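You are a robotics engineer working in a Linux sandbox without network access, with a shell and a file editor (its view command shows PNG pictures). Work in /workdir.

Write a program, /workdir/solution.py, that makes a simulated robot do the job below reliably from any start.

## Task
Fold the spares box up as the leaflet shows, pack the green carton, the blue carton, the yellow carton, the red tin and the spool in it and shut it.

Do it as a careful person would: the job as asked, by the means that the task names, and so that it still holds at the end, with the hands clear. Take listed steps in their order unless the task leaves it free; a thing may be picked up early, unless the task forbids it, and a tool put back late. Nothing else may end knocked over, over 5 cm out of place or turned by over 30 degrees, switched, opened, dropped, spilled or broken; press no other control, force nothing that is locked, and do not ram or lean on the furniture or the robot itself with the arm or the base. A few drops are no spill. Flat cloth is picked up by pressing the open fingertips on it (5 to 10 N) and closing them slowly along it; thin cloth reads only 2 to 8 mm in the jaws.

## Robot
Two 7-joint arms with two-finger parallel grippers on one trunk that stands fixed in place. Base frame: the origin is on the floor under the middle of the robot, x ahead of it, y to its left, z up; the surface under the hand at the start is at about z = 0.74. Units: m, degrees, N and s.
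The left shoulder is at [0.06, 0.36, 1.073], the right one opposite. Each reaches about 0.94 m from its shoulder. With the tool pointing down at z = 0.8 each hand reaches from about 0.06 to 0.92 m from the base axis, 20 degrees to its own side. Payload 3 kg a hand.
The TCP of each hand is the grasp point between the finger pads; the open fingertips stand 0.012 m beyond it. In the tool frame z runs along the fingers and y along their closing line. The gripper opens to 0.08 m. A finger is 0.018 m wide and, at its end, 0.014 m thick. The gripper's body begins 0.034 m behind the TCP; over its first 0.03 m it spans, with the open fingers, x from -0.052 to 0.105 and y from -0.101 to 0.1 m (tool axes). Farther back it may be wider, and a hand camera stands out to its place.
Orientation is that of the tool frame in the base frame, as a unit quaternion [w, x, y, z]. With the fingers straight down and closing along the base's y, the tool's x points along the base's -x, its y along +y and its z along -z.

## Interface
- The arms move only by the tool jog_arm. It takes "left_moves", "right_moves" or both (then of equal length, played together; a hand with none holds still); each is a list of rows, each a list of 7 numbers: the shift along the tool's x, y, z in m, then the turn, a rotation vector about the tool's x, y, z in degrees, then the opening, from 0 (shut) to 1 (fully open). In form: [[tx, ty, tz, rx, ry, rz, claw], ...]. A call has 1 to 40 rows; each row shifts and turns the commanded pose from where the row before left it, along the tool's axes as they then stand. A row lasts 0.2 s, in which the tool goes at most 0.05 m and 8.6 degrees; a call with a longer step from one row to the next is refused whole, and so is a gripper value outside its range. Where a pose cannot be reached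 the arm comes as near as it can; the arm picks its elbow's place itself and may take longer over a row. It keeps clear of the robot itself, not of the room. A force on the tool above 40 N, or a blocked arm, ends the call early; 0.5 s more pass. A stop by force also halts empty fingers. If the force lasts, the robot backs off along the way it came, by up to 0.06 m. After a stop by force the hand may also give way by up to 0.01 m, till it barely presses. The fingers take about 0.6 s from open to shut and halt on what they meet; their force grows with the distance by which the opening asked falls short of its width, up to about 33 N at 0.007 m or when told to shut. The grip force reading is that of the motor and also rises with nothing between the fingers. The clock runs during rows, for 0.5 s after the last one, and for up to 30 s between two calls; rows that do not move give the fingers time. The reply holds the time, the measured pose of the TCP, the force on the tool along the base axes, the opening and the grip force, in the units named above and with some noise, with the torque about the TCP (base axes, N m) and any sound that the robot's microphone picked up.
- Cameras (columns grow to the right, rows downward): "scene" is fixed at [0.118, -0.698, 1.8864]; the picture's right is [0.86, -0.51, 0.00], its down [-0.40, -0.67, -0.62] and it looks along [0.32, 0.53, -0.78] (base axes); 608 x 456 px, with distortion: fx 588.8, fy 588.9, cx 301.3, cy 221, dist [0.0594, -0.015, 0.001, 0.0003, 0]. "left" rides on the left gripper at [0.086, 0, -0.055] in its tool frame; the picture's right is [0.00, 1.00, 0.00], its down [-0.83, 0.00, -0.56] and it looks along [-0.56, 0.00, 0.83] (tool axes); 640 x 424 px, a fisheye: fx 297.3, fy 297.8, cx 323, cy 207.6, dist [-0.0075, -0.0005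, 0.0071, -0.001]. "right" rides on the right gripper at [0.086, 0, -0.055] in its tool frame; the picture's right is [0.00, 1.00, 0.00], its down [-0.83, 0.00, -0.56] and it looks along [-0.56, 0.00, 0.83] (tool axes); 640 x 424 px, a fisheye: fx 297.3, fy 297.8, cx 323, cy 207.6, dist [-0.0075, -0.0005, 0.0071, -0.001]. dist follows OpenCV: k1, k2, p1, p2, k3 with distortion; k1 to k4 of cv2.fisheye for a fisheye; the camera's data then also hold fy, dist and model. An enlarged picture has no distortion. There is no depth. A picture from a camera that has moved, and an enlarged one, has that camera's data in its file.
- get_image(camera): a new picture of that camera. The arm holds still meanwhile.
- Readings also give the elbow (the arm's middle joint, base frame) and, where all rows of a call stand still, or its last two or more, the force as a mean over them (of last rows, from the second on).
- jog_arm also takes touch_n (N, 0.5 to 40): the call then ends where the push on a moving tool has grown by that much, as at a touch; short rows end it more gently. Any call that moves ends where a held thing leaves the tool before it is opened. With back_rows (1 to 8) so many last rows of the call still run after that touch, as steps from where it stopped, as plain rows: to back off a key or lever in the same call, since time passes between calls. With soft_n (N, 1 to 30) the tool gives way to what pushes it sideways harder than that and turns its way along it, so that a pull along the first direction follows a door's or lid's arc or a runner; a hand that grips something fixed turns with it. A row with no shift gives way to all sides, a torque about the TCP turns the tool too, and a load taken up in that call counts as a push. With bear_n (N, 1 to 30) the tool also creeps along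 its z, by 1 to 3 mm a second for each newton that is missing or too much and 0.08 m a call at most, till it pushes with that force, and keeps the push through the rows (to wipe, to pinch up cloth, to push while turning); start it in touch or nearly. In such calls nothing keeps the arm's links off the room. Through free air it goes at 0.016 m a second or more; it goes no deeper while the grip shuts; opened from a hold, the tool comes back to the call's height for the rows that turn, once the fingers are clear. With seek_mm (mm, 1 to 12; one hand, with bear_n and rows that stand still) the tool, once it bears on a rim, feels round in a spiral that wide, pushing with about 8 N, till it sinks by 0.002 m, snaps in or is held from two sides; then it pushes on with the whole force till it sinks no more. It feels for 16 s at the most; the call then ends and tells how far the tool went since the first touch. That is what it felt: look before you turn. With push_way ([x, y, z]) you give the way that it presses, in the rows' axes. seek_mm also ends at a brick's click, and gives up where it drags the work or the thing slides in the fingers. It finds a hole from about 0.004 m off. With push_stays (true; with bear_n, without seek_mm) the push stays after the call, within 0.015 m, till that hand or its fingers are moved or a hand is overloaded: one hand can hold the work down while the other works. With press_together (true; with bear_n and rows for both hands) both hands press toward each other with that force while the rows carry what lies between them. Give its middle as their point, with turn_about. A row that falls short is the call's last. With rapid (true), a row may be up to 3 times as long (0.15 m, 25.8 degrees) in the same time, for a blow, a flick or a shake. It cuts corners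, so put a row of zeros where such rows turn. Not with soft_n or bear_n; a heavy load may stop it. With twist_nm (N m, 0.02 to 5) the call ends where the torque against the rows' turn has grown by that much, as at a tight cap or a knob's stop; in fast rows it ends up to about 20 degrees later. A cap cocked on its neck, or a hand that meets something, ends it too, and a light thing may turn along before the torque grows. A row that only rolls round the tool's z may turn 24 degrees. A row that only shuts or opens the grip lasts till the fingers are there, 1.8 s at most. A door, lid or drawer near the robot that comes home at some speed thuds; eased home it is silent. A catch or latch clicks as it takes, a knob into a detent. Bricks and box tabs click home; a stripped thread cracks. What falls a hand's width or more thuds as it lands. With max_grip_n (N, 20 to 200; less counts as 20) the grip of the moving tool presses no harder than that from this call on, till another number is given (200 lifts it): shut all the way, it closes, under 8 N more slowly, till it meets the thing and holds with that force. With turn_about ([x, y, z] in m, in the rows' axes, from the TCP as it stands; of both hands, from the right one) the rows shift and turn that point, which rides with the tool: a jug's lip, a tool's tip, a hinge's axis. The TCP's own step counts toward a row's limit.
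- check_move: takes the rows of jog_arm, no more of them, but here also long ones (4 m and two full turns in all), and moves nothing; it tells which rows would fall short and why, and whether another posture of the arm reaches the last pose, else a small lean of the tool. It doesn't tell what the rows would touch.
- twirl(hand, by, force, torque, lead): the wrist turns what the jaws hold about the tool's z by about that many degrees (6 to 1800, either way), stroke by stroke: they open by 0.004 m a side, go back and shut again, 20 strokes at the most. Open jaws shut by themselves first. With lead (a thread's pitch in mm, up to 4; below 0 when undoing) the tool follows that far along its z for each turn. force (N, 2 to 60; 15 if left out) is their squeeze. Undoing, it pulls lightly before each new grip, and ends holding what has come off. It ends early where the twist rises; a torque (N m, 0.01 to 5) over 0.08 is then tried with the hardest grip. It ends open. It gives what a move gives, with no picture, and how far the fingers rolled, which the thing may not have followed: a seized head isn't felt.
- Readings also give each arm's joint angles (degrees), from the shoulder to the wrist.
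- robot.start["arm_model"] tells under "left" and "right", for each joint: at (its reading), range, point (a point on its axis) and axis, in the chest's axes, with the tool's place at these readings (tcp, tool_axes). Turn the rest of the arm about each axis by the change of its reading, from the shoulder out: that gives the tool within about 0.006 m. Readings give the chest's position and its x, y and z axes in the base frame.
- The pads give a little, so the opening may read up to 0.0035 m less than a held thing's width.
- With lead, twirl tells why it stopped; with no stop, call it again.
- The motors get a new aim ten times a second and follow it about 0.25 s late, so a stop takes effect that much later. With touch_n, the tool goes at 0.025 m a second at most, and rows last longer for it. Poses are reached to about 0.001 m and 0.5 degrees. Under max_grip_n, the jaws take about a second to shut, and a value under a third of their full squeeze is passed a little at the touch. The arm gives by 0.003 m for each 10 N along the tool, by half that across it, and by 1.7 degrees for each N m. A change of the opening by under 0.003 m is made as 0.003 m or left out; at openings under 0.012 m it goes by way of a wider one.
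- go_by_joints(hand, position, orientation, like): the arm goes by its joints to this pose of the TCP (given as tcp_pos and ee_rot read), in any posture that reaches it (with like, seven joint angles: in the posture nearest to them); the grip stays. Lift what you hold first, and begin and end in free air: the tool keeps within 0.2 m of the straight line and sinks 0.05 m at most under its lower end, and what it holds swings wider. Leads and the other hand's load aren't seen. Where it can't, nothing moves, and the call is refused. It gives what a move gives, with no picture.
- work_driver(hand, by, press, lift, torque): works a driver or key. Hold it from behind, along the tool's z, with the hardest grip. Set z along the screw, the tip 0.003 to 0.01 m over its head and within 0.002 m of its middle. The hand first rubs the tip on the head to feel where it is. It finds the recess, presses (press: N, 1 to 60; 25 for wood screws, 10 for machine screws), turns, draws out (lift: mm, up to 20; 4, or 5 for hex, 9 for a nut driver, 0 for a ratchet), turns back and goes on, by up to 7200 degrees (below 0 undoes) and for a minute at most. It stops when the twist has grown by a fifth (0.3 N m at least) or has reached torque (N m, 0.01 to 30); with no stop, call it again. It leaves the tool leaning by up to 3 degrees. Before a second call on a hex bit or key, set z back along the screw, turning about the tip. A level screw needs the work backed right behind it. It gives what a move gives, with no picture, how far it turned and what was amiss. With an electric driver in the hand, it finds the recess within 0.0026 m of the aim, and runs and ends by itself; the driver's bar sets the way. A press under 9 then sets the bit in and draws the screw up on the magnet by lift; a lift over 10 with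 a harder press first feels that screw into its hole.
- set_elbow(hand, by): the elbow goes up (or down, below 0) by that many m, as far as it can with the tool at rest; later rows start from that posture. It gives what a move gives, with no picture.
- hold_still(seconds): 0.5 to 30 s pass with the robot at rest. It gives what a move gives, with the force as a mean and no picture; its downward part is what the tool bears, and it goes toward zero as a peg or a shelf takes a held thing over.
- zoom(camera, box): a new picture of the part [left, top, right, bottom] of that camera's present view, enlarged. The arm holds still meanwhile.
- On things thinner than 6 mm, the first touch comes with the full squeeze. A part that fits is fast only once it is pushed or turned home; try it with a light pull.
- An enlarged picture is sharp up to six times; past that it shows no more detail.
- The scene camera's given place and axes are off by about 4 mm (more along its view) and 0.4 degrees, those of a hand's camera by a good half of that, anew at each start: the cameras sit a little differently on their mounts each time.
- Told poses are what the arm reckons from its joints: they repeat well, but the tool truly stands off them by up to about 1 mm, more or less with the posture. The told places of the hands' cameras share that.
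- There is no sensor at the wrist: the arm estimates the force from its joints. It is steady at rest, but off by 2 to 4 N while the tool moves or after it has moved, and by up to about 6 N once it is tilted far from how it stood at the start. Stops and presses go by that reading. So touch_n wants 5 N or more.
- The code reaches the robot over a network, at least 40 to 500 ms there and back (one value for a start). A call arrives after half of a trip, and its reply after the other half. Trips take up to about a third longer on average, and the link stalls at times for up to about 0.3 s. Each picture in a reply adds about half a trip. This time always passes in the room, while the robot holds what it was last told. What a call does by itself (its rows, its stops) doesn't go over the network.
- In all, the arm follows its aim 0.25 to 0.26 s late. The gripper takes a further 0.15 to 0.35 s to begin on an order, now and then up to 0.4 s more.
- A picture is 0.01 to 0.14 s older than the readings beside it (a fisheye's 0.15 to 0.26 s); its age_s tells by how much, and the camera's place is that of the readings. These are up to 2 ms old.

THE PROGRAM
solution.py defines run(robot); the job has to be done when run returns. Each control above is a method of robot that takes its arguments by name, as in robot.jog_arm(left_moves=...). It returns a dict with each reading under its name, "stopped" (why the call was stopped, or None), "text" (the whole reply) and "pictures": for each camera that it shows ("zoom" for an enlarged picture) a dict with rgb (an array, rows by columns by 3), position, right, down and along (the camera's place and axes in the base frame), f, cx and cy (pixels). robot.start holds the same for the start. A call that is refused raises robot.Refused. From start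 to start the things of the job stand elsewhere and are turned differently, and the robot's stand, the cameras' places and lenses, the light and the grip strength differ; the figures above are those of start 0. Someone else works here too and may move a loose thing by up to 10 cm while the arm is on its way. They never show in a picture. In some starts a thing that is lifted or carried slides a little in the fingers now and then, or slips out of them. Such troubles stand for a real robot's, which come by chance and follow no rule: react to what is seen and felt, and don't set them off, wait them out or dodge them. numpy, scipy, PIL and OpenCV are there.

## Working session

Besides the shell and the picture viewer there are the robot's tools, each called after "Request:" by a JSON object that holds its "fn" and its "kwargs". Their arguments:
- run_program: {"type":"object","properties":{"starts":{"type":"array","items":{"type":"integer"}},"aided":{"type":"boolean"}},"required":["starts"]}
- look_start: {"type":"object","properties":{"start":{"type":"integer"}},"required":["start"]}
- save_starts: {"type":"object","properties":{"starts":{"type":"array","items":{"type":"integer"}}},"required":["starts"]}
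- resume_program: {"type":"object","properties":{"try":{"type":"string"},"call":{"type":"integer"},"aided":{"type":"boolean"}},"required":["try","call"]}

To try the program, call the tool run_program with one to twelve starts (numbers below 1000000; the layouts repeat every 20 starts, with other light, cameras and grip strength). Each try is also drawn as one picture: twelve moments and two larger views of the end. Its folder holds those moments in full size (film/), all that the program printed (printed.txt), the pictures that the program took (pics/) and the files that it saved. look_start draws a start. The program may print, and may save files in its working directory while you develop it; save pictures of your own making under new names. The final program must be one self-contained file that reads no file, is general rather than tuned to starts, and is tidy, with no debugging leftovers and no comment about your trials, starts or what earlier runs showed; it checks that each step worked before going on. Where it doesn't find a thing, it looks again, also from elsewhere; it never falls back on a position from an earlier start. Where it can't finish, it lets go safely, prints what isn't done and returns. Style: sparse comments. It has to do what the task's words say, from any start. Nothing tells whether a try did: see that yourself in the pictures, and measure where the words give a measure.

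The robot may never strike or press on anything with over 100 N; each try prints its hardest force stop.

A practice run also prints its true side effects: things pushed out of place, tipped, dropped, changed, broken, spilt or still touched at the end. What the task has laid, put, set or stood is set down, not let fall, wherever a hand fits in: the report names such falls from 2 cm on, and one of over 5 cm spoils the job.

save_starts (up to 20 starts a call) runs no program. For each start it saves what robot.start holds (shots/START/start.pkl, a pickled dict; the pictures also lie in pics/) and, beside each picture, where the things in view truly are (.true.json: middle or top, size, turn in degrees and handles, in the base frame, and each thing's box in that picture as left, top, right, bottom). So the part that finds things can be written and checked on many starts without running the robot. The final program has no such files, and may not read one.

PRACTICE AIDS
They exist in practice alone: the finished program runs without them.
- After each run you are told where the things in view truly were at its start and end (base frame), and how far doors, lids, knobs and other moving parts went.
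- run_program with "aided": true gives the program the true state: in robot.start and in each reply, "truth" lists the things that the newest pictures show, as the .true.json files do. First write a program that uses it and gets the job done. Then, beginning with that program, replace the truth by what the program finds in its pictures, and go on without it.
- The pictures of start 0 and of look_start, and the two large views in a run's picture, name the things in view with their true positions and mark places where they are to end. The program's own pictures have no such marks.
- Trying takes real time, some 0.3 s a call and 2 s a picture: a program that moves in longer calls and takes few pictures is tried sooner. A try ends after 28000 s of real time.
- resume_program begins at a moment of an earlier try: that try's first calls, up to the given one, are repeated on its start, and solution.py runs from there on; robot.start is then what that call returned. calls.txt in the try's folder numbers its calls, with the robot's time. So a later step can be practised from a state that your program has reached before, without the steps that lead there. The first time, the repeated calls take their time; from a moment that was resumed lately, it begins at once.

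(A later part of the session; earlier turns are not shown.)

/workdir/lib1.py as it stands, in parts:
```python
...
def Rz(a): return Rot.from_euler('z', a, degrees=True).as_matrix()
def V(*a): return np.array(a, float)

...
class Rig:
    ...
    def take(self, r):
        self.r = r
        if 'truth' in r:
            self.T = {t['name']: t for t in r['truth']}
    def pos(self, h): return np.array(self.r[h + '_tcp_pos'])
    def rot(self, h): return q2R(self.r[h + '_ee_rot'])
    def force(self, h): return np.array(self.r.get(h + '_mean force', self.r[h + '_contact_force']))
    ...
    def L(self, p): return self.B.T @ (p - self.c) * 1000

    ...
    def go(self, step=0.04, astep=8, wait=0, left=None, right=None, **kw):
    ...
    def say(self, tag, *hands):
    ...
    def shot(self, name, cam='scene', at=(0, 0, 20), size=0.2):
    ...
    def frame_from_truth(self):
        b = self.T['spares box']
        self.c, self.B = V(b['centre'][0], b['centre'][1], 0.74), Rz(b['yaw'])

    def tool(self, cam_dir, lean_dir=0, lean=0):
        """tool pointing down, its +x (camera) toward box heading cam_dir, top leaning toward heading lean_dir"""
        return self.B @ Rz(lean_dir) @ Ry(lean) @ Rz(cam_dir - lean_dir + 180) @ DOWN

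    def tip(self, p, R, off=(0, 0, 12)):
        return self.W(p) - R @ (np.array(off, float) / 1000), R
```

View /workdir/tmp/leaf.png

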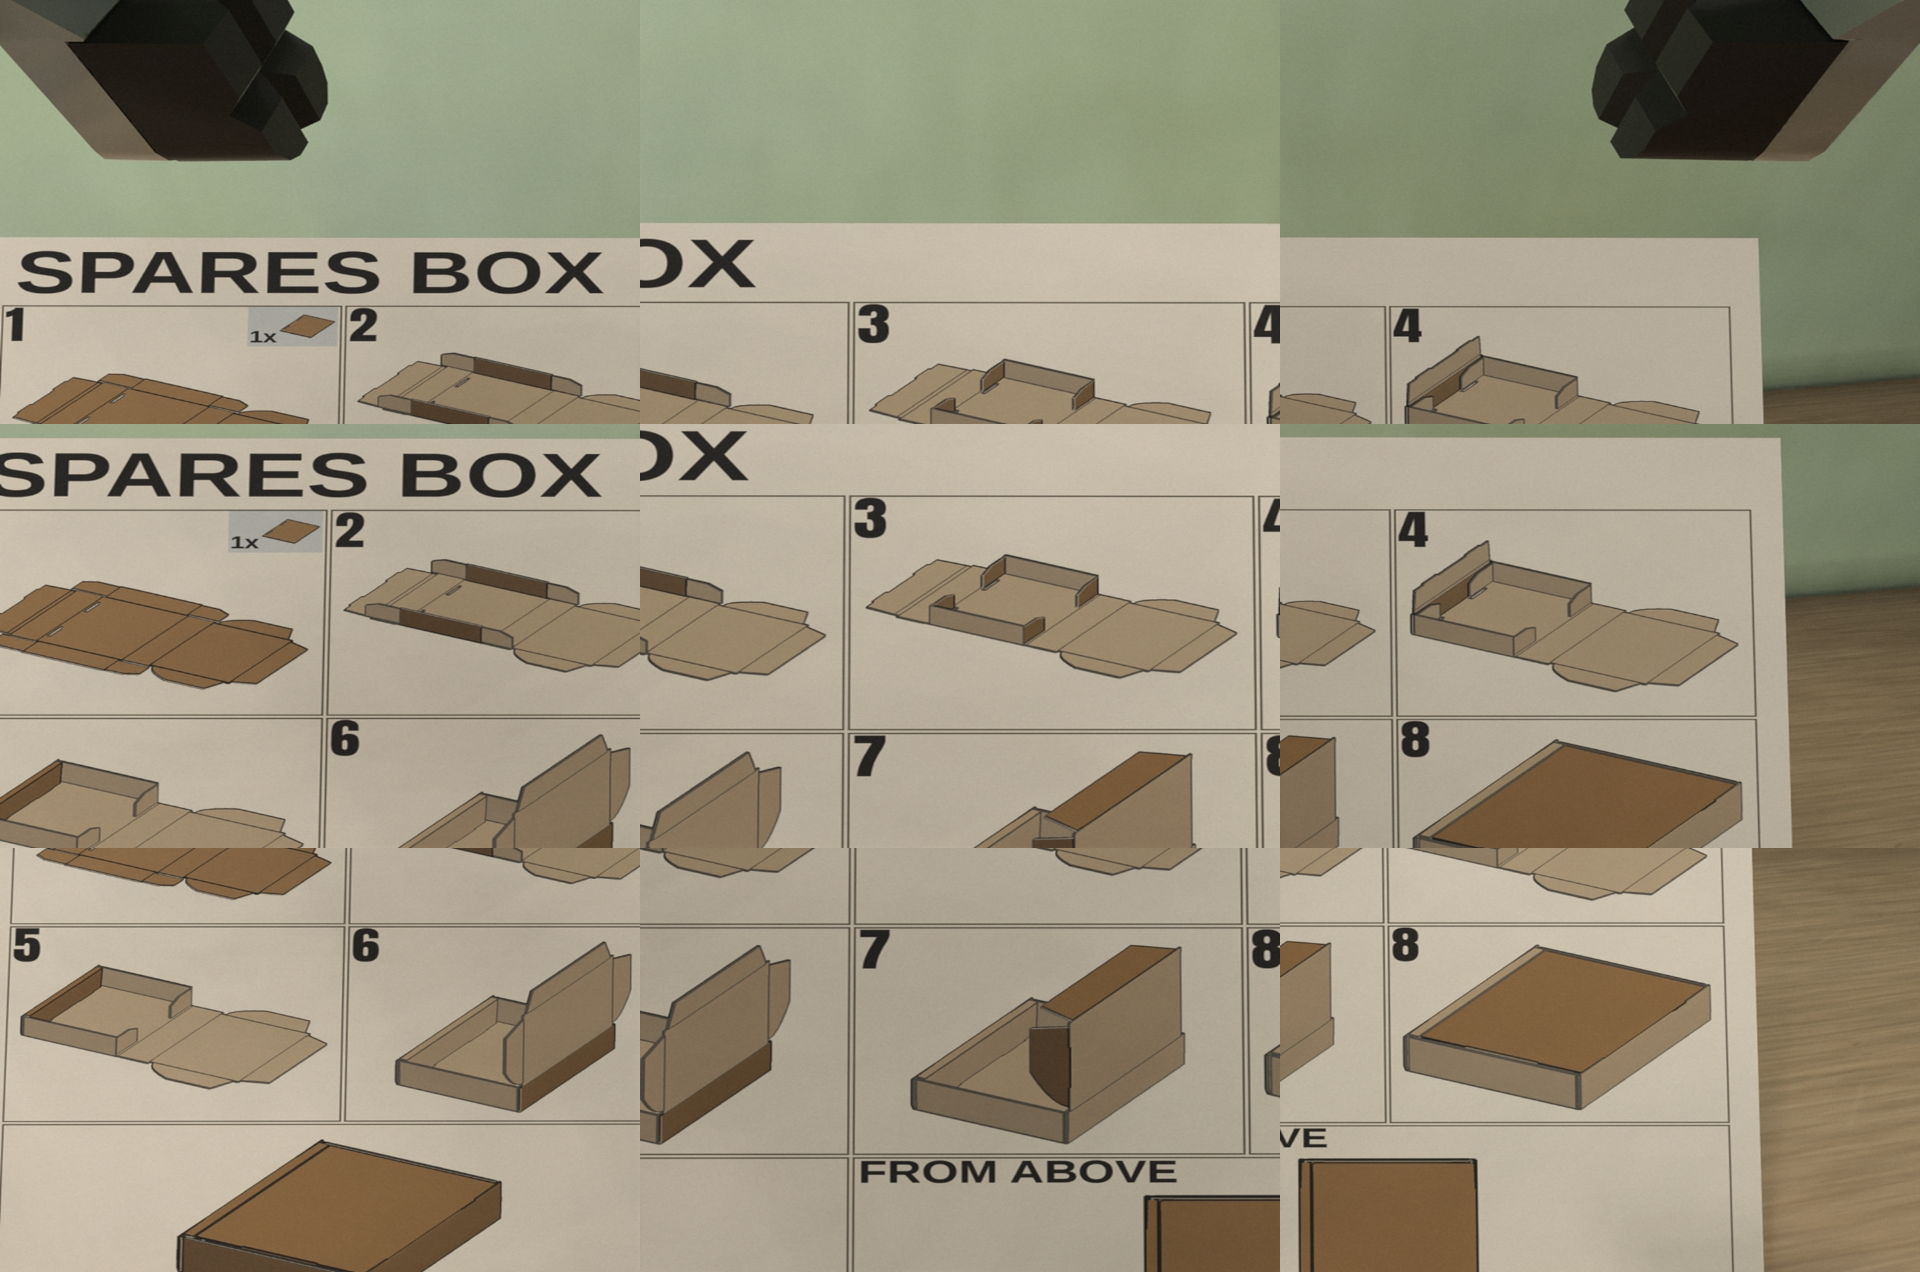

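```bash
cd /workdir; python3 -c "
import json
for t in json.load(open('shots/8/pics/000_scene.true.json'))['things']: print(t)
" 2>&1 | cut -c1-700 | head -40; cat runs/017_start8/printed.txt | head -60
```

```text
{'name': 'spares box', 'centre': [0.547, 0.023, 0.741], 'size': [0.183, 0.138, 0.003], 'yaw': -160.0, 'tilt': 0, 'foot_top_z': [0.74, 0.743], 'box': [242, 203, 342, 262]}
{'name': 'green carton', 'centre': [0.585, 0.343, 0.757], 'size': [0.075, 0.028, 0.026], 'yaw': -111.0, 'tilt': 0, 'foot_top_z': [0.744, 0.77], 'box': [255, 147, 267, 169]}
{'name': 'spares box inside', 'top': [0.547, 0.021, 0.743], 'size': [0.156, 0.101], 'yaw': -160.0}
{'name': 'blue carton', 'centre': [0.51, 0.372, 0.757], 'size': [0.048, 0.036, 0.026], 'yaw': -111.0, 'tilt': 0, 'foot_top_z': [0.744, 0.77], 'box': [224, 149, 239, 166]}
{'name': 'yellow carton', 'centre': [0.44, 0.4, 0.756], 'size': [0.04, 0.032, 0.024], 'yaw': -111.0, 'tilt': 0, 'foot_top_z': [0.744, 0.768], 'box': [196, 151, 210, 166]}
{'name': 'red tin', 'centre': [0.521, -0.39, 0.755], 'size': [0.044, 0.044, 0.022], 'yaw': 104.0, 'tilt': 0, 'foot_top_z': [0.744, 0.766], 'box': [353, 342, 378, 369]}
{'name': 'spool', 'centre': [0.618, -0.365, 0.756], 'size': [0.042, 0.042, 0.024], 'yaw': 104.0, 'tilt': 0, 'foot_top_z': [0.744, 0.768], 'box': [394, 317, 418, 343]}
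{'name': 'grey spares tray', 'centre': [0.515, 0.371, 0.747], 'size': [0.15, 0.26, 0.014], 'yaw': -111.0, 'tilt': 0, 'foot_top_z': [0.74, 0.754], 'box': [181, 145, 281, 177]}
{'name': 'spares box inner wall', 'centre': [0.5, 0.155, 0.741], 'handles': [[0.496, 0.167, 0.741]], 'moves': 'turns', 'axis': [0.94, 0.33, 0.0], 'pivot': [0.507, 0.135, 0.741], 'now': -0.0, 'shut_open': [90.0, 0.0], 'box': [220, 189, 287, 223]}
{'name': 'spares box wall top', 'centre': [0.508, 0.132, 0.741], 'moves': 'turns', 'axis': [0.94, 0.33, 0.0], 'pivot': [0.509, 0.129, 0.741], 'now': -0.0, 'shut_open': [90.0, 0.0], 'box': [230, 195, 289, 224]}
{'name': 'spares box lid flap', 'centre': [0.633, -0.22, 0.741], 'handles': [[0.636, -0.229, 0.741]], 'moves': 'turns', 'axis': [-0.94, -0.33, 0.0], 'pivot': [0.627, -0.203, 0.741], 'now': 0.0, 'shut_open': [90.0, 0.0], 'box': [341, 264, 405, 306]}
{'name': 'spares box front wall', 'centre': [0.516, 0.108, 0.741], 'moves': 'turns', 'axis': [0.94, 0.33, 0.0], 'pivot': [0.524, 0.088, 0.741], 'now': -0.0, 'shut_open': [90.0, 0.0], 'box': [230, 195, 301, 233]}
{'name': 'spares box lid', 'centre': [0.606, -0.143, 0.741], 'moves': 'turns', 'axis': [-0.94, -0.33, 0.0], 'pivot': [0.584, -0.083, 0.741], 'now': -0.0, 'shut_open': [90.0, 0.0], 'box': [296, 237, 397, 301]}
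{'name': 'spares box right front ear', 'centre': [0.409, 0.073, 0.741], 'handles': [[0.406, 0.094, 0.741]], 'moves': 'turns', 'axis': [0.94, 0.33, 0.0], 'pivot': [0.418, 0.047, 0.741], 'now': -0.0, 'shut_open': [90.0, 0.0], 'box': [217, 223, 242, 241]}
{'name': 'spares box right lid wing', 'centre': [0.51, -0.18, 0.741], 'handles': [[0.503, -0.193, 0.741]], 'moves': 'turns', 'axis': [-0.33, 0.94, 0.0], 'pivot': [0.524, -0.172, 0.741], 'now': 0.0, 'shut_open': [90.0, 0.0], 'box': [296, 271, 337, 305]}
{'name': 'spares box left front ear', 'centre': [0.622, 0.148, 0.741], 'handles': [[0.607, 0.165, 0.741]], 'moves': 'turns', 'axis': [0.94, 0.33, 0.0], 'pivot': [0.632, 0.123, 0.741], 'now': -0.0, 'shut_open': [90.0, 0.0], 'box': [289, 190, 315, 203]}
31.9 -> 9.7
second t=17 | r [110.2, 0.3, 43.2] e[1.7, 0.3, 0.7] F[4.5, 1.0, 2.6] | Rs=77 Ls=1 box[-1, 0, 1] y-160 t0
76.8 -> 36.3
99 63.9 -> 36.3 [ 2.6  1.1 -0.7] None
93 70.7 -> 36.6 [8.5 2.  0.9] None
86 94.2 -> 45.9 [8.5 0.9 1.8] None
10s 45.9
80 114.1 -> 56.7 [ 8.2  1.6 -0.7] None
74 126.6 -> 64.0 [7.9 1.5 0.9] None
68 134.4 -> 69.1 [8.9 2.1 1.2] None
10s 69.0
62 137.2 -> 73.3 [12.6  1.6  2.1] None
58 140.0 -> 76.6 [14.7  4.5  8.9] None
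56 142.2 -> 79.0 [20.8  0.6 15.8] None
30s t=102 | Rs=79 Ls=1 Rbe=-2 Rfe=-2 box[-11, 8, 1] y-153 t0
```

```bash
cd /workdir; cat > exp_a.py <<'EOF'
def fold_flat(g, P, H, s, hold, lean_end=18, top=176, L=41.8, hx=91.5, y=0, claw=1):
    """fold the panel on heading s (0: +x, 180: -x)"""
    sg = 1 if s == 0 else -1
    o = (-9, 0, 12)
    def at(x, z, lean=0): return g.tip((sg * x, y, z), g.tool(s, s, lean), o)
    e = hx + L
    g.go(**{P: [(*at(e + 10, 60), claw), at(e + 5, 5)]}, wait=1)
    g.go(**{P: [at(e + 5, -3)]}, step=0.0008, touch_n=4)
    z0 = g.L(g.pos(P))[2] - 12 + 0.4
    g.go(**{H: [hold()], P: [at(e + 5, z0)]}, step=0.003, wait=1); g.say('held', H, P)
    g.go(**{P: [at(e - 8, z0)]}, step=0.003, wait=1); g.say('edge', P)
    g.go(**{P: [at(hx - 8 + L * np.cos(t), z0 + L * np.sin(t)) for t in np.radians([10, 20, 30, 38])]}); g.say('p1', P)
    g.go(**{P: [at(e + 2, 20), at(e + 2, z0 + 0.6)]}, wait=1); g.say('rest')
    path = [at(e - 3, z0 + 0.6)]
    for a in list(range(18, top, 9)) + [top]:
        t = np.radians(a)
        lean = np.interp(a, [45, 110], [0, lean_end])
        d = np.interp(a, [10, 80], [6, 9]); k = np.interp(a, [30, 80], [4, 0])
        if a < 90 - lean:
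            x = hx + L * np.cos(t) + 1.5 * np.sin(t) - d * np.sin(np.radians(lean)) - k
            z = 1.5 + L * np.sin(t) - 1.5 * np.cos(t) - d * np.cos(np.radians(lean))
        else:
            r = L - 9 + np.interp(a, [120, 170], [0, 3]); up = 1.5 + 18 * np.sin(np.radians(max(0, a + lean - 180)))
            x = hx + r * np.cos(t) + up * np.sin(t); z = 1.5 + r * np.sin(t) - up * np.cos(t)
        path.append(at(x, z + z0 - 0.4, lean))
    for i in (slice(0, 9), slice(9, 14), slice(14, 17), slice(17, 30)):
        g.go(**{P: path[i]}, step=0.008); g.say('arc', P)
    return lambda dz=0: at(x, z + z0 - 0.4 + dz, lean)

def run(robot):
    g = Rig(robot); g.frame_from_truth()
    RH = g.tool(180, 180, 22); oh = (9, 0, 12)
    g.go(left=[(*g.tip((-72, 0, 8), RH, oh), 1)], right=[(*g.tip((160, 10, 80), g.tool(0)), 1)])
    g.shot('s0', at=(0, 0, 20))
    h = fold_flat(g, 'right', 'left', 0, lambda: g.tip((-72, 0, -3), RH, oh))
    g.shot('s1', at=(0, 0, 20))
    g.go(left=[g.tip((-100, 0, 40), RH, oh)])
    g.frame_from_truth()
    h2 = fold_flat(g, 'left', 'right', 180, lambda: h(-4))
    g.shot('s2', at=(0, 0, 20))
    g.go(left=[g.tip((-90, 0, 50), g.tool(180, 180, 18)), g.tip((-130, 0, 60), g.tool(180, 180, 18))], right=[g.tip((90, 0, 50), g.tool(0, 0, 18)), g.tip((130, 0, 60), g.tool(0, 0, 18))], step=0.01, wait=1)
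    g.shot('s3', at=(0, 0, 20)); g.say('end')
EOF
cat lib1.py exp_a.py > solution.py
```

```text
(no output)
```

Request:
{"fn": "run_program", "kwargs": {"starts": [8], "aided": true}}

```text
start 8: the program ran to its end; ended at 44 s after 27 calls; force stops 0; side effects: none; picture: runs/018_start8/film.png
truly, at the start (base frame, m): spares box middle [0.547, 0.023, 0.741], turned -160.0 degrees; green carton middle [0.585, 0.343, 0.757], turned -111.0 degrees; spares box inside top [0.547, 0.021, 0.743], turned -160.0 degrees; blue carton middle [0.51, 0.372, 0.757], turned -111.0 degrees; yellow carton middle [0.44, 0.4, 0.756], turned -111.0 degrees; red tin middle [0.521, -0.39, 0.755], turned 104.0 degrees; spool middle [0.618, -0.365, 0.756], turned 104.0 degrees; grey spares tray middle [0.515, 0.371, 0.747], turned -111.0 degrees; spares box inner wall middle [0.5, 0.155, 0.741], turned to -0.0 degrees (shut 90.0, open 0.0); spares box wall top middle [0.508, 0.132, 0.741], turned to -0.0 degrees (shut 90.0, open 0.0); spares box lid flap middle [0.633, -0.22, 0.741], turned to 0.0 degrees (shut 90.0, open 0.0); spares box front wall middle [0.516, 0.108, 0.741], turned to -0.0 degrees (shut 90.0, open 0.0); spares box lid middle [0.606, -0.143, 0.741], turned to -0.0 degrees (shut 90.0, open 0.0); spares box right front ear middle [0.409, 0.073, 0.741], turned to -0.0 degrees (shut 90.0, open 0.0); spares box right lid wing middle [0.51, -0.18, 0.741], turned to 0.0 degrees (shut 90.0, open 0.0); spares box left front ear middle [0.622, 0.148, 0.741], turned to -0.0 degrees (shut 90.0, open 0.0)
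truly, at the end (base frame, m): spares box middle [0.547, 0.022, 0.742], turned -160.0 degrees; green carton middle [0.585, 0.343, 0.757], turned -111.0 degrees; spares box inside top [0.548, 0.02, 0.743], turned -160.0 degrees; blue carton middle [0.51, 0.372, 0.757], turned -111.0 degrees; yellow carton middle [0.44, 0.4, 0.756], turned -111.0 degrees; red tin middle [0.521, -0.39, 0.755], turned 104.0 degrees; spool middle [0.618, -0.365, 0.756], turned 104.0 degrees; spares box right side middle [0.441, -0.017, 0.746], turned to 10.8 degrees (shut 90.0, open 0.0); spares box left side middle [0.653, 0.06, 0.746], turned to 11.9 degrees (shut 90.0, open 0.0); spares box right back ear middle [0.472, -0.102, 0.746], turned to 0.0 degrees (shut 90.0, open 0.0); spares box left front ear middle [0.621, 0.147, 0.746], turned to 0.0 degrees (shut 90.0, open 0.0); spares box right front ear middle [0.41, 0.07, 0.746], turned to 0.0 degrees (shut 90.0, open 0.0); spares box left back ear middle [0.684, -0.025, 0.746], turned to 0.1 degrees (shut 90.0, open 0.0); spares box back wall middle [0.578, -0.064, 0.742], turned to -0.0 degrees (shut 90.0, open 0.0); spares box front wall middle [0.516, 0.107, 0.742], turned to 0.2 degrees (shut 90.0, open 0.0); spares box wall top middle [0.508, 0.13, 0.742], turned to -0.0 degrees (shut 90.0, open 0.0)
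truly, parts that move: spares box inner wall turns from 90 (shut) to 0 (open) degrees: -0 at the start, -0 to -0 on the way, -0 at the end; spares box wall top turns from 90 (shut) to 0 (open) degrees: -0 at the start, -0 to -0 on the way, -0 at the end; spares box lid flap turns from 90 (shut) to 0 (open) degrees: 0 at the start, 0 to 0 on the way, 0 at the end; spares box front wall turns from 90 (shut) to 0 (open) degrees: -0 at the start, -0 to 0.2 on the way, 0.2 at the end; spares box lid turns from 90 (shut) to 0 (open) degrees: -0 at the start, -0 to -0 on the way, -0 at the end; spares box right front ear turns from 90 (shut) to 0 (open) degrees: -0 at the start, -0 to -0 on the way, 0 at the end; spares box right lid wing turns from 90 (shut) to 0 (open) degrees: 0 at the start, 0 to 0 on the way, 0 at the end; spares box left front ear turns from 90 (shut) to 0 (open) degrees: -0 at the start, -0 to -0 on the way, 0 at the end
held t=10 | l [-68.6, 0.3, 18.6] e[-0.5, 0.3, 7.1] F[4.6, -3.6, 14.6] | r [147.3, -0.4, 13.3] e[0.0, -0.4, -0.1] F[0.0, 2.4, -1.6] |  box[-1, 0, 1] y-160 t0
edge t=12 | r [137.8, 0.2, 13.6] e[3.5, 0.2, 0.2] F[11.4, 2.1, 3.2] |  box[-5, 1, 1] y-160 t0
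p1 t=14 | r [128.2, 0.4, 38.1] e[2.7, 0.4, -1.0] F[7.2, 1.7, -3.3] | Rs=32 Ls=1 box[-8, 1, 2] y-160 t0
rest t=15 | Rs=10 Ls=1 box[-6, 1, 1] y-160 t0
arc t=17 | r [108.5, 0.2, 45.3] e[-0.5, 0.2, 0.4] F[0.8, 0.1, -1.1] | Rs=11 Ls=1 box[-6, 1, 1] y-160 t0
arc t=19 | r [85.5, 0.5, 38.7] e[0.0, 0.5, -0.1] F[1.0, 0.2, 0.0] | Rs=11 Ls=1 box[-6, 1, 1] y-160 t0
arc t=20 | r [73.1, -0.0, 29.0] e[-0.4, -0.0, 0.7] F[-0.2, 0.8, 1.5] | Rs=11 Ls=1 box[-6, 1, 1] y-160 t0
arc t=21 | r [68.4, 0.2, 19.9] e[-0.1, 0.2, 0.4] F[0.1, 0.7, 0.7] | Rs=11 Ls=1 box[-6, 1, 1] y-160 t0
held t=28 | r [68.9, -0.7, 17.8] e[0.4, -0.7, 2.3] F[2.9, 1.2, 5.8] | l [-147.3, -0.1, 13.7] e[-0.0, -0.1, -0.1] F[-0.3, 0.6, 0.6] | Ls=1 Rs=11 box[-3, 0, 1] y-160 t0
edge t=30 | l [-138.1, -1.0, 14.6] e[-3.8, -1.0, 0.8] F[-8.6, 0.9, -0.1] | Ls=1 Rs=11 box[3, 0, 1] y-160 t0
p1 t=32 | l [-125.2, -0.3, 39.3] e[0.2, -0.3, -0.2] F[-1.0, 0.2, -1.2] | Ls=10 Rs=11 box[5, 0, 1] y-160 t0
rest t=33 | Ls=10 Rs=11 box[5, 0, 1] y-160 t0
arc t=36 | l [-109.6, -0.2, 45.2] e[-0.5, -0.2, -0.1] F[0.0, 0.9, -0.5] | Ls=12 Rs=11 box[5, 0, 1] y-160 t0
arc t=38 | l [-85.5, -0.1, 39.2] e[0.0, -0.1, -0.0] F[-0.6, 1.2, 0.3] | Ls=12 Rs=11 box[5, 0, 1] y-160 t0
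arc t=39 | l [-74.0, -0.0, 28.1] e[-0.5, -0.0, -0.6] F[-0.0, 1.9, -0.6] | Ls=12 Rs=11 box[5, 0, 1] y-160 t0
arc t=40 | l [-68.1, -0.2, 19.4] e[0.4, -0.2, -0.5] F[-1.3, 2.4, -1.1] | Ls=12 Rs=11 box[5, 0, 1] y-160 t0
end t=44 | Rs=11 Ls=12 box[5, 0, 2] y-160 t0
```

```bash
cd /workdir; cat > exp_a.py <<'EOF'
def sides(g, hands, lean_end=22, top=176, L=41.8, hx=91.5):
    o = (-9, 0, 12); dz = {h: 0 for h in hands}
    def at(h, x, z, lean=0):
        s = hands[h]
        return g.tip((x if s == 0 else -x, 0, z + dz[h]), g.tool(s, s, lean), o)
    def both(pts, **kw): return g.go(**{h: [at(h, *p) for p in pts] for h in hands}, **kw)
    e = hx + L
    both([(e + 8, 60), (e + 8, 4)], wait=1)
    for h in hands:
        g.go(**{h: [at(h, e + 8, -3)]}, step=0.0008, touch_n=4)
        dz[h] = g.L(g.pos(h))[2] - 12
        g.go(**{h: [at(h, e + 8, 1)]}, step=0.003)
    print(dz)
    both([(e + 1, 0.5)], step=0.003); g.say('near', *hands)
    both([(e - 3, 0.3)], step=0.001, wait=1); g.say('edge', *hands)
    both([(hx - 3 + L * np.cos(t), 0.3 + L * np.sin(t)) for t in np.radians([10, 20, 30, 36])]); g.say('p1', *hands)
    both([(e + 2, 20), (e + 2, 1)], wait=1); g.say('rest')
    path = [(e - 1.5, 1)]
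    for a in list(range(18, top, 9)) + [top]:
        t = np.radians(a)
        lean = np.interp(a, [45, 110], [0, lean_end])
        d = np.interp(a, [10, 80], [6, 9]); k = np.interp(a, [30, 60], [1.5, 0])
        if a < 90 - lean:
            x = hx + L * np.cos(t) + 1.5 * np.sin(t) - d * np.sin(np.radians(lean)) - k
            z = 1.5 + L * np.sin(t) - 1.5 * np.cos(t) - d * np.cos(np.radians(lean))
        else:
            r = L - 9 + np.interp(a, [120, 170], [0, 3]); up = 1.5 + 18 * np.sin(np.radians(max(0, a + lean - 180)))
            x = hx + r * np.cos(t) + up * np.sin(t); z = 1.5 + r * np.sin(t) - up * np.cos(t)
        path.append((x, z, lean))
    for i in (slice(0, 5), slice(5, 9), slice(9, 14), slice(14, 17), slice(17, 30)):
        both(path[i], step=0.008); g.say('arc', *hands)
    g.shot('s2', at=(0, 0, 20))
    both(path[::-1][2:11:2] + [(115, 50, lean_end)], step=0.02, wait=1)

def run(robot):
    g = Rig(robot); g.frame_from_truth()
    g.go(left=[(*g.tip((-160, 0, 80), g.tool(180)), 1)], right=[(*g.tip((160, 0, 80), g.tool(0)), 1)])
    g.shot('s0', at=(0, 0, 20))
    sides(g, {'right': 0, 'left': 180})
    g.shot('s3', at=(0, 0, 20)); g.say('end')
EOF
cat lib1.py exp_a.py > solution.py
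```

```text
(no output)
```

Request:
{"fn": "run_program", "kwargs": {"starts": [8], "aided": true}}

```text
start 8: the program ran to its end; ended at 27 s after 19 calls; force stops 0; side effects: none; picture: runs/019_start8/film.png
truly, at the start (base frame, m): spares box middle [0.547, 0.023, 0.741], turned -160.0 degrees; green carton middle [0.585, 0.343, 0.757], turned -111.0 degrees; spares box inside top [0.547, 0.021, 0.743], turned -160.0 degrees; blue carton middle [0.51, 0.372, 0.757], turned -111.0 degrees; yellow carton middle [0.44, 0.4, 0.756], turned -111.0 degrees; red tin middle [0.521, -0.39, 0.755], turned 104.0 degrees; spool middle [0.618, -0.365, 0.756], turned 104.0 degrees; grey spares tray middle [0.515, 0.371, 0.747], turned -111.0 degrees; spares box inner wall middle [0.5, 0.155, 0.741], turned to -0.0 degrees (shut 90.0, open 0.0); spares box wall top middle [0.508, 0.132, 0.741], turned to -0.0 degrees (shut 90.0, open 0.0); spares box lid flap middle [0.633, -0.22, 0.741], turned to 0.0 degrees (shut 90.0, open 0.0); spares box front wall middle [0.516, 0.108, 0.741], turned to -0.0 degrees (shut 90.0, open 0.0); spares box lid middle [0.606, -0.143, 0.741], turned to -0.0 degrees (shut 90.0, open 0.0); spares box right front ear middle [0.409, 0.073, 0.741], turned to -0.0 degrees (shut 90.0, open 0.0); spares box right lid wing middle [0.51, -0.18, 0.741], turned to 0.0 degrees (shut 90.0, open 0.0); spares box left front ear middle [0.622, 0.148, 0.741], turned to -0.0 degrees (shut 90.0, open 0.0)
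truly, at the end (base frame, m): spares box middle [0.59, 0.042, 0.741], turned -162.0 degrees; green carton middle [0.585, 0.343, 0.757], turned -111.0 degrees; spares box inside top [0.591, 0.04, 0.743], turned -162.0 degrees; blue carton middle [0.51, 0.372, 0.757], turned -111.0 degrees; yellow carton middle [0.44, 0.4, 0.756], turned -111.0 degrees; red tin middle [0.521, -0.39, 0.755], turned 104.0 degrees; spool middle [0.618, -0.365, 0.756], turned 104.0 degrees; spares box left side middle [0.698, 0.076, 0.742], turned to 1.0 degrees (shut 90.0, open 0.0); spares box right side middle [0.494, 0.011, 0.761], turned to 63.1 degrees (shut 90.0, open 0.0); spares box left front ear middle [0.67, 0.164, 0.742], turned to 0.1 degrees (shut 90.0, open 0.0); spares box left back ear middle [0.725, -0.01, 0.742], turned to -0.0 degrees (shut 90.0, open 0.0); spares box right back ear middle [0.522, -0.075, 0.761], turned to 0.0 degrees (shut 90.0, open 0.0); spares box right front ear middle [0.465, 0.099, 0.761], turned to -0.5 degrees (shut 90.0, open 0.0); spares box front wall middle [0.563, 0.128, 0.742], turned to 0.2 degrees (shut 90.0, open 0.0); spares box back wall middle [0.618, -0.045, 0.742], turned to 0.0 degrees (shut 90.0, open 0.0); spares box wall top middle [0.555, 0.152, 0.742], turned to -0.0 degrees (shut 90.0, open 0.0)
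truly, parts that move: spares box inner wall turns from 90 (shut) to 0 (open) degrees: -0 at the start, -0 to -0 on the way, -0 at the end; spares box wall top turns from 90 (shut) to 0 (open) degrees: -0 at the start, -0 to -0 on the way, -0 at the end; spares box lid flap turns from 90 (shut) to 0 (open) degrees: 0 at the start, 0 to 0 on the way, 0 at the end; spares box front wall turns from 90 (shut) to 0 (open) degrees: -0 at the start, -0 to 0.2 on the way, 0.2 at the end; spares box lid turns from 90 (shut) to 0 (open) degrees: -0 at the start, -0 to -0 on the way, -0 at the end; spares box right front ear turns from 90 (shut) to 0 (open) degrees: -0 at the start, -0.5 to -0 on the way, -0.5 at the end; spares box right lid wing turns from 90 (shut) to 0 (open) degrees: 0 at the start, 0 to 0.8 on the way, 0.8 at the end; spares box left front ear turns from 90 (shut) to 0 (open) degrees: -0 at the start, -0 to 0.1 on the way, 0.1 at the end
{'right': np.float64(1.1999999999999886), 'left': np.float64(1.6000000000000547)}
near t=13 | r [142.9, 0.1, 14.3] e[-0.4, 0.1, 0.6] F[0.3, 0.2, -0.4] | l [-143.4, 0.5, 13.7] e[-0.1, 0.5, -0.4] F[-0.6, 0.0, -0.6] |  box[-1, 0, 2] y-160 t0
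edge t=15 | r [141.6, 0.3, 14.0] e[2.3, 0.3, 0.5] F[7.5, 0.5, 2.0] | l [-142.7, -1.3, 15.0] e[-3.4, -1.3, 1.1] F[-7.1, 0.7, 0.4] |  box[-1, 0, 2] y-160 t0
p1 t=16 | r [140.1, 0.1, 34.9] e[8.8, 0.1, -3.2] F[18.4, 2.0, -3.4] | l [-141.9, -3.0, 41.6] e[-10.6, -3.0, 3.1] F[-18.9, -1.0, -0.5] | Ls=6 Rs=18 box[0, -1, 17] y-160 t3
rest t=18 | Rs=15 Ls=1 Rw=1 box[0, 0, 2] y-160 t0
arc t=19 | r [133.6, -0.1, 36.3] e[3.3, -0.1, 0.6] F[8.3, 1.4, 0.7] | l [-135.8, -1.4, 37.4] e[-5.4, -1.4, 1.3] F[-10.2, -1.0, -0.3] | Rs=54 Ls=5 bw=1 box[5, -1, 10] y-160 t5
arc t=21 | r [109.7, -0.4, 45.0] e[0.2, -0.4, 0.3] F[-0.8, 0.5, 0.2] | l [-109.9, -0.3, 45.2] e[-0.5, -0.3, 0.1] F[-0.9, -0.7, -0.8] | Rs=72 Ls=1 box[-6, 0, 2] y-161 t0
arc t=22 | r [85.9, -0.6, 38.1] e[-0.2, -0.6, -0.1] F[0.8, 0.1, 0.4] | l [-86.8, 0.1, 38.5] e[-0.7, 0.1, -0.1] F[-0.7, 0.5, -1.6] | Rs=65 Ls=1 box[-34, 0, 1] y-161 t0
arc t=23 | r [73.8, -0.4, 28.2] e[-0.2, -0.4, 0.6] F[0.5, 1.9, 1.7] | l [-74.2, 0.3, 27.8] e[-0.1, 0.3, -0.2] F[1.1, 1.3, -1.4] | Rs=64 Ls=1 box[-44, -1, 1] y-161 t0
arc t=25 | r [68.7, -0.0, 20.1] e[-0.4, -0.0, 0.1] F[0.6, 1.4, 0.9] | l [-69.5, -0.0, 20.3] e[-0.4, -0.0, -0.1] F[-0.6, 1.7, -1.3] | Rs=65 Ls=1 box[-47, -2, 1] y-162 t0
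end t=27 | Ls=1 Rs=63 box[-47, -3, 1] y-162 t0
```

```bash
cd /workdir
cat > exp_a.py <<'EOF'
def press(g, h, n, **kw):
    R = g.cmd[h][1]
    g.take(g.robot.jog_arm(**{h + '_moves': [[0] * 6 + [g.claw[h]]] * kw.get('rows', 5)}, bear_n=n, push_stays=True, push_way=list(R.T @ V(0, 0, -1))))
    g.cmd[h] = (g.pos(h), g.rot(h))

def run(robot):
    g = Rig(robot); g.frame_from_truth()
    o = (-9, 0, 12); oh = (9, 0, 12)
    at = lambda x, z: g.tip((x, 0, z), g.tool(0), o)
    g.go(left=[(*g.tip((-72, 0, 30), g.tool(180), oh), 1)], right=[(*at(160, 80), 1)])
    g.shot('s0', at=(0, 0, 20))
    for lean in (0, 20):
        g.frame_from_truth()
        RH = g.tool(180, 180, lean)
        g.go(left=[g.tip((-72, 0, 6), RH, oh)], right=[at(140, 5)], wait=1)
        press(g, 'left', 22); g.say('press', 'left')
        g.go(right=[at(140, -3)], step=0.0008, touch_n=4); g.say('table', 'left', 'right')
        z0 = g.L(g.pos('right'))[2] - 12 + 0.3
        g.go(right=[at(140, z0)])
        g.go(right=[at(125, z0)], step=0.001, touch_n=5); g.say('edge', 'left', 'right')
        x = g.L(g.pos('right'))[0] - 9
        for d in (2, 4, 6, 8, 10):
            g.go(right=[at(x - d, z0)], step=0.001, wait=2); g.say(d, 'left', 'right')
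        g.go(right=[at(140, 5)], left=[g.tip((-72, 0, 20), RH, oh)]); g.say('off', 'left', 'right')
EOF
cat lib1.py exp_a.py > solution.py
```

```text
(no output)
```

Request:
{"fn": "run_program", "kwargs": {"starts": [8], "aided": true}}

```text
start 8: the program ran to its end; ended at 39 s after 24 calls; force stops 0; side effects: none; picture: runs/020_start8/film.png
truly, at the start (base frame, m): spares box middle [0.547, 0.023, 0.741], turned -160.0 degrees; green carton middle [0.585, 0.343, 0.757], turned -111.0 degrees; spares box inside top [0.547, 0.021, 0.743], turned -160.0 degrees; blue carton middle [0.51, 0.372, 0.757], turned -111.0 degrees; yellow carton middle [0.44, 0.4, 0.756], turned -111.0 degrees; red tin middle [0.521, -0.39, 0.755], turned 104.0 degrees; spool middle [0.618, -0.365, 0.756], turned 104.0 degrees; grey spares tray middle [0.515, 0.371, 0.747], turned -111.0 degrees; spares box inner wall middle [0.5, 0.155, 0.741], turned to -0.0 degrees (shut 90.0, open 0.0); spares box wall top middle [0.508, 0.132, 0.741], turned to -0.0 degrees (shut 90.0, open 0.0); spares box lid flap middle [0.633, -0.22, 0.741], turned to 0.0 degrees (shut 90.0, open 0.0); spares box front wall middle [0.516, 0.108, 0.741], turned to -0.0 degrees (shut 90.0, open 0.0); spares box lid middle [0.606, -0.143, 0.741], turned to -0.0 degrees (shut 90.0, open 0.0); spares box right front ear middle [0.409, 0.073, 0.741], turned to -0.0 degrees (shut 90.0, open 0.0); spares box right lid wing middle [0.51, -0.18, 0.741], turned to 0.0 degrees (shut 90.0, open 0.0); spares box left front ear middle [0.622, 0.148, 0.741], turned to -0.0 degrees (shut 90.0, open 0.0)
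truly, at the end (base frame, m): spares box middle [0.555, 0.023, 0.741], turned -160.0 degrees; green carton middle [0.585, 0.343, 0.757], turned -111.0 degrees; spares box inside top [0.556, 0.022, 0.743], turned -160.0 degrees; blue carton middle [0.51, 0.372, 0.757], turned -111.0 degrees; yellow carton middle [0.44, 0.4, 0.756], turned -111.0 degrees; red tin middle [0.521, -0.39, 0.755], turned 104.0 degrees; spool middle [0.618, -0.365, 0.756], turned 104.0 degrees; spares box right side middle [0.449, -0.015, 0.742], turned to 0.3 degrees (shut 90.0, open 0.0); spares box left side middle [0.662, 0.062, 0.742], turned to 0.1 degrees (shut 90.0, open 0.0); spares box right back ear middle [0.48, -0.1, 0.742], turned to 0.1 degrees (shut 90.0, open 0.0); spares box right front ear middle [0.417, 0.072, 0.742], turned to 0.0 degrees (shut 90.0, open 0.0); spares box left front ear middle [0.63, 0.149, 0.742], turned to 0.0 degrees (shut 90.0, open 0.0); spares box left back ear middle [0.692, -0.023, 0.742], turned to 0.1 degrees (shut 90.0, open 0.0); spares box front wall middle [0.524, 0.109, 0.742], turned to 0.1 degrees (shut 90.0, open 0.0); spares box back wall middle [0.586, -0.062, 0.742], turned to 0.0 degrees (shut 90.0, open 0.0); spares box wall top middle [0.516, 0.132, 0.742], turned to -0.0 degrees (shut 90.0, open 0.0)
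truly, parts that move: spares box inner wall turns from 90 (shut) to 0 (open) degrees: -0 at the start, -0 to -0 on the way, -0 at the end; spares box wall top turns from 90 (shut) to 0 (open) degrees: -0 at the start, -0 to -0 on the way, -0 at the end; spares box lid flap turns from 90 (shut) to 0 (open) degrees: 0 at the start, 0 to 0 on the way, 0 at the end; spares box front wall turns from 90 (shut) to 0 (open) degrees: -0 at the start, -0 to 0.1 on the way, 0.1 at the end; spares box lid turns from 90 (shut) to 0 (open) degrees: -0 at the start, -0 to -0 on the way, -0 at the end; spares box right front ear turns from 90 (shut) to 0 (open) degrees: -0 at the start, -0 to -0 on the way, 0 at the end; spares box right lid wing turns from 90 (shut) to 0 (open) degrees: 0 at the start, 0 to 0 on the way, 0 at the end; spares box left front ear turns from 90 (shut) to 0 (open) degrees: -0 at the start, -0 to -0 on the way, 0 at the end
-1, 1, 1] y-160 t0 STOP stopped in row 10 (right hand): the force on the tool change
2 t=15 | l [-64.2, 1.2, 16.2] e[-0.1, 0.1, 0.0] F[3.2, -3.9, 20.7] | r [141.7, 0.2, 13.3] e[1.5, 0.2, -0.3] F[4.5, 2.5, 1.7] |  box[-1, 1, 1] y-160 t0
4 t=17 | l [-64.9, 1.4, 16.1] e[-0.8, 0.3, -0.1] F[2.5, -4.0, 22.0] | r [140.7, -0.1, 13.2] e[2.5, -0.1, -0.4] F[7.0, 2.8, 1.3] |  box[-2, 2, 1] y-161 t0
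6 t=18 | l [-65.6, 1.7, 15.9] e[-1.5, 0.6, -0.3] F[0.5, -2.9, 21.3] | r [140.1, 0.1, 13.3] e[3.8, 0.1, -0.3] F[10.3, 1.5, 0.9] |  box[-2, 2, 1] y-161 t0
8 t=20 | l [-66.8, 1.5, 16.0] e[-2.7, 0.5, -0.2] F[-1.9, -2.1, 21.4] | r [138.7, 0.2, 13.2] e[4.4, 0.2, -0.4] F[14.1, 1.6, 2.4] |  box[-4, 1, 1] y-161 t0
10 t=21 | l [-67.8, 1.6, 16.0] e[-3.8, 0.5, -0.2] F[-4.9, -2.3, 21.5] | r [137.3, 0.1, 13.0] e[5.1, 0.1, -0.6] F[15.2, 2.9, 2.6] |  box[-5, 2, 1] y-161 t0
off t=22 | l [-62.6, -1.2, 19.5] e[0.4, -1.2, -12.5] F[-0.0, -0.4, -1.1] | r [148.0, -0.0, 15.9] e[-1.0, -0.0, -1.1] F[-1.9, -0.2, -1.8] | Rs=1 box[-4, 1, 2] y-160 t0
press t=25 | l [-67.2, 0.7, 18.3] e[0.0, 0.0, 0.0] F[9.0, -3.7, 22.2] | Rs=1 box[-2, 2, 1] y-160 t0
table t=28 | l [-67.4, 0.8, 18.3] e[0.0, 0.0, 0.0] F[8.6, -3.5, 22.1] | r [148.5, -0.3, 13.3] e[0.0, 0.0, 0.0] F[-0.7, 2.1, -1.5] | Rs=1 box[-2, 2, 1] y-160 t0 STOP stopped in row 9 (right hand): the force on the tool changed
edge t=30 | l [-67.5, 0.9, 18.3] e[0.0, 0.0, 0.0] F[8.4, -3.0, 22.0] | r [145.3, -0.4, 13.2] e[0.0, 0.0, 0.0] F[-0.3, -1.2, -0.2] | Rs=1 box[-2, 2, 1] y-160 t0 STOP stopped in row 5 (right hand): the force on the tool changed
2 t=32 | l [-67.5, 1.0, 18.3] e[-0.1, 0.0, 0.0] F[8.3, -2.8, 22.1] | r [143.1, 0.1, 13.8] e[-0.3, 0.1, 0.2] F[1.3, 0.4, -0.7] | Rs=1 box[-3, 2, 1] y-160 t0
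4 t=33 | l [-67.6, 0.9, 18.2] e[-0.1, -0.1, -0.1] F[8.1, -2.6, 22.0] | r [141.5, 0.3, 13.6] e[0.2, 0.3, 0.0] F[0.5, 1.4, -1.8] | Rs=1 box[-3, 2, 1] y-160 t0
6 t=35 | l [-67.8, 0.9, 18.2] e[-0.3, 0.0, -0.1] F[7.8, -2.3, 21.7] | r [139.3, 0.2, 13.4] e[-0.1, 0.2, -0.2] F[1.1, 0.9, -0.6] |  box[-3, 2, 1] y-160 t0
8 t=36 | l [-68.3, 1.1, 18.1] e[-0.9, 0.2, -0.2] F[5.1, -0.6, 20.5] | r [138.4, 1.1, 13.5] e[1.1, 1.1, -0.1] F[5.8, 1.9, 0.0] |  box[-4, 3, 1] y-160 t0
10 t=38 | l [-69.2, 1.4, 18.2] e[-1.8, 0.4, -0.1] F[3.3, -0.2, 22.0] | r [137.4, 1.2, 13.7] e[2.1, 1.2, 0.1] F[10.6, 2.5, 1.6] |  box[-5, 3, 1] y-160 t0
off t=39 | l [-66.5, -2.0, 22.1] e[1.2, -2.0, -12.3] F[0.6, 2.5, -2.0] | r [147.8, 0.3, 17.1] e[-1.2, 0.3, 0.1] F[-1.1, 1.7, -2.0] |  box[-4, 1, 1] y-160 t0
```

```bash
cd /workdir
cat >> lib1.py <<'EOF'

    def press(self, h, n, rows=5):
        p, R = self.cmd[h]
        self.take(self.robot.jog_arm(**{h + '_moves': [[0] * 6 + [self.claw[h]]] * rows}, bear_n=n, push_stays=True, push_way=list(R.T @ V(0, 0, -1))))
        self.cmd[h] = (self.pos(h), R)

    def unpress(self, h, up=0.03):
        p, R = self.cmd[h]
        self.go(**{h: [(p + V(0, 0, up), R)]}, step=0.01, wait=1)
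        self.cmd[h] = (self.pos(h), R)
EOF
cat > exp_a.py <<'EOF'
class Flap:
    """a panel lying flat, hinge hx from the centre on heading s, L long"""
    def __init__(self, g, h, s, hx, L, y=0):
        self.g, self.h, self.s, self.hx, self.L, self.y, self.dz, self.dx = g, h, s, hx, L, y, 0, 0
    def at(self, x, z, lean=0):
        return self.g.tip(Rz(self.s) @ V(x + self.dx, self.y, z + self.dz), self.g.tool(self.s, self.s, lean), (-9, 0, 12))
    def go(self, pts, **kw): return self.g.go(**{self.h: [self.at(*p) for p in pts]}, **kw)
    def out(self): return self.g.B @ Rz(self.s)[:, 0]
    def table(self):
        e = self.hx + self.L
        self.go([(e + 8, -4)], step=0.0008, touch_n=4)
        self.dz = self.g.L(self.g.pos(self.h))[2] - 12
    def preload(self, z, want):
        g = self.g; e = self.hx + self.L
        self.go([(e + 4, z)], step=0.003, wait=2)
        f0 = g.force(self.h) @ self.out(); x = e - 4
        for i in range(6):
            self.go([(x, z)], step=0.002, wait=3)
            f = g.force(self.h) @ self.out() - f0
            if f > want - 1.5: break
            x -= min(3, (want - f) / 1.6)
        print('  preload', i, round(x - e, 1), round(f, 1))
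        return x - e, f
    def first(self, top=32):
        k, f = self.preload(0.3, 9)
        self.go([(self.hx + k + self.L * np.cos(t), 0.3 + self.L * np.sin(t)) for t in np.radians(np.linspace(0, top, 5)[1:])]); self.g.say('p1', self.h)
        self.dx += k + f / 1.6
        e = self.hx + self.L
        self.go([(e + 6, self.L * 0.4), (e + 6, 2)]); self.g.say('rest')
    def arc(self, a, k0, lean_end):
        t = np.radians(a); L = self.L
        lean = np.interp(a, [45, 110], [0, lean_end])
        d = np.interp(a, [10, 80], [6, 9]); k = np.interp(a, [30, 80], [k0, 1])
        if a < 90 - lean:
            x = L * np.cos(t) + 1.5 * np.sin(t) - d * np.sin(np.radians(lean))
            z = L * np.sin(t) - 1.5 * np.cos(t) - d * np.cos(np.radians(lean))
        else:
            r = L - 9 + np.interp(a, [120, 170], [0, 3]); up = 1.5 + 18 * np.sin(np.radians(max(0, a + lean - 180)))
            x = r * np.cos(t) + up * np.sin(t); z = r * np.sin(t) - up * np.cos(t)
        return self.hx + x - k, 1.5 + z, lean

def hold(g, H, s, x, lean, n=22):
    R = g.tool(s, s, lean); p = Rz(s) @ V(x, 0, 0)
    g.go(**{H: [(*g.tip(p + V(0, 0, 60), R, (9, 0, 12)), 1), g.tip(p + V(0, 0, 6), R, (9, 0, 12))]})
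    g.press(H, n)

def side(g, P, H, s):
    f = Flap(g, P, s, 91.5, 41.8)
    g.go(**{P: [(*f.at(141, 60), 1), f.at(141, 5)]})
    hold(g, H, s + 180, 45, 22)
    f.table(); f.first()
    k, _ = f.preload(1, 7); f.dx += k + 4
    f.go([f.arc(a, 4, 20) for a in range(18, 91, 9)], step=0.008); g.say('90', P)
    f.go([f.arc(a, 4, 20) for a in range(99, 136, 9)], step=0.008); g.say('135', P)
    g.unpress(H); R = g.cmd[H][1]
    g.go(**{H: [(g.cmd[H][0] + V(0, 0, 0.04), R), (g.cmd[H][0] + V(0, 0, 0.04) - 0.07 * f.out(), R)]})
    for a in (145, 155, 165, 175):
        f.go([f.arc(a, 4, 20)], step=0.005, wait=2); g.say(a, P)
    g.shot('fold%d' % s, at=(0, 0, 20))
    f.go([f.arc(a, 4, 20) for a in (160, 140, 120, 100, 80)] + [(115, 50, 20)], step=0.015, wait=1); g.say('rest')

def run(robot):
    g = Rig(robot); g.frame_from_truth()
    g.go(left=[(*g.tip((-160, 0, 80), g.tool(180)), 1)], right=[(*g.tip((160, 0, 80), g.tool(0)), 1)])
    g.shot('s0', at=(0, 0, 20))
    side(g, 'right', 'left', 0)
    g.frame_from_truth()
    side(g, 'left', 'right', 180)
    g.shot('s3', at=(0, 0, 20)); g.say('end')
EOF
cat lib1.py exp_a.py > solution.py
```

```text
(no output)
```

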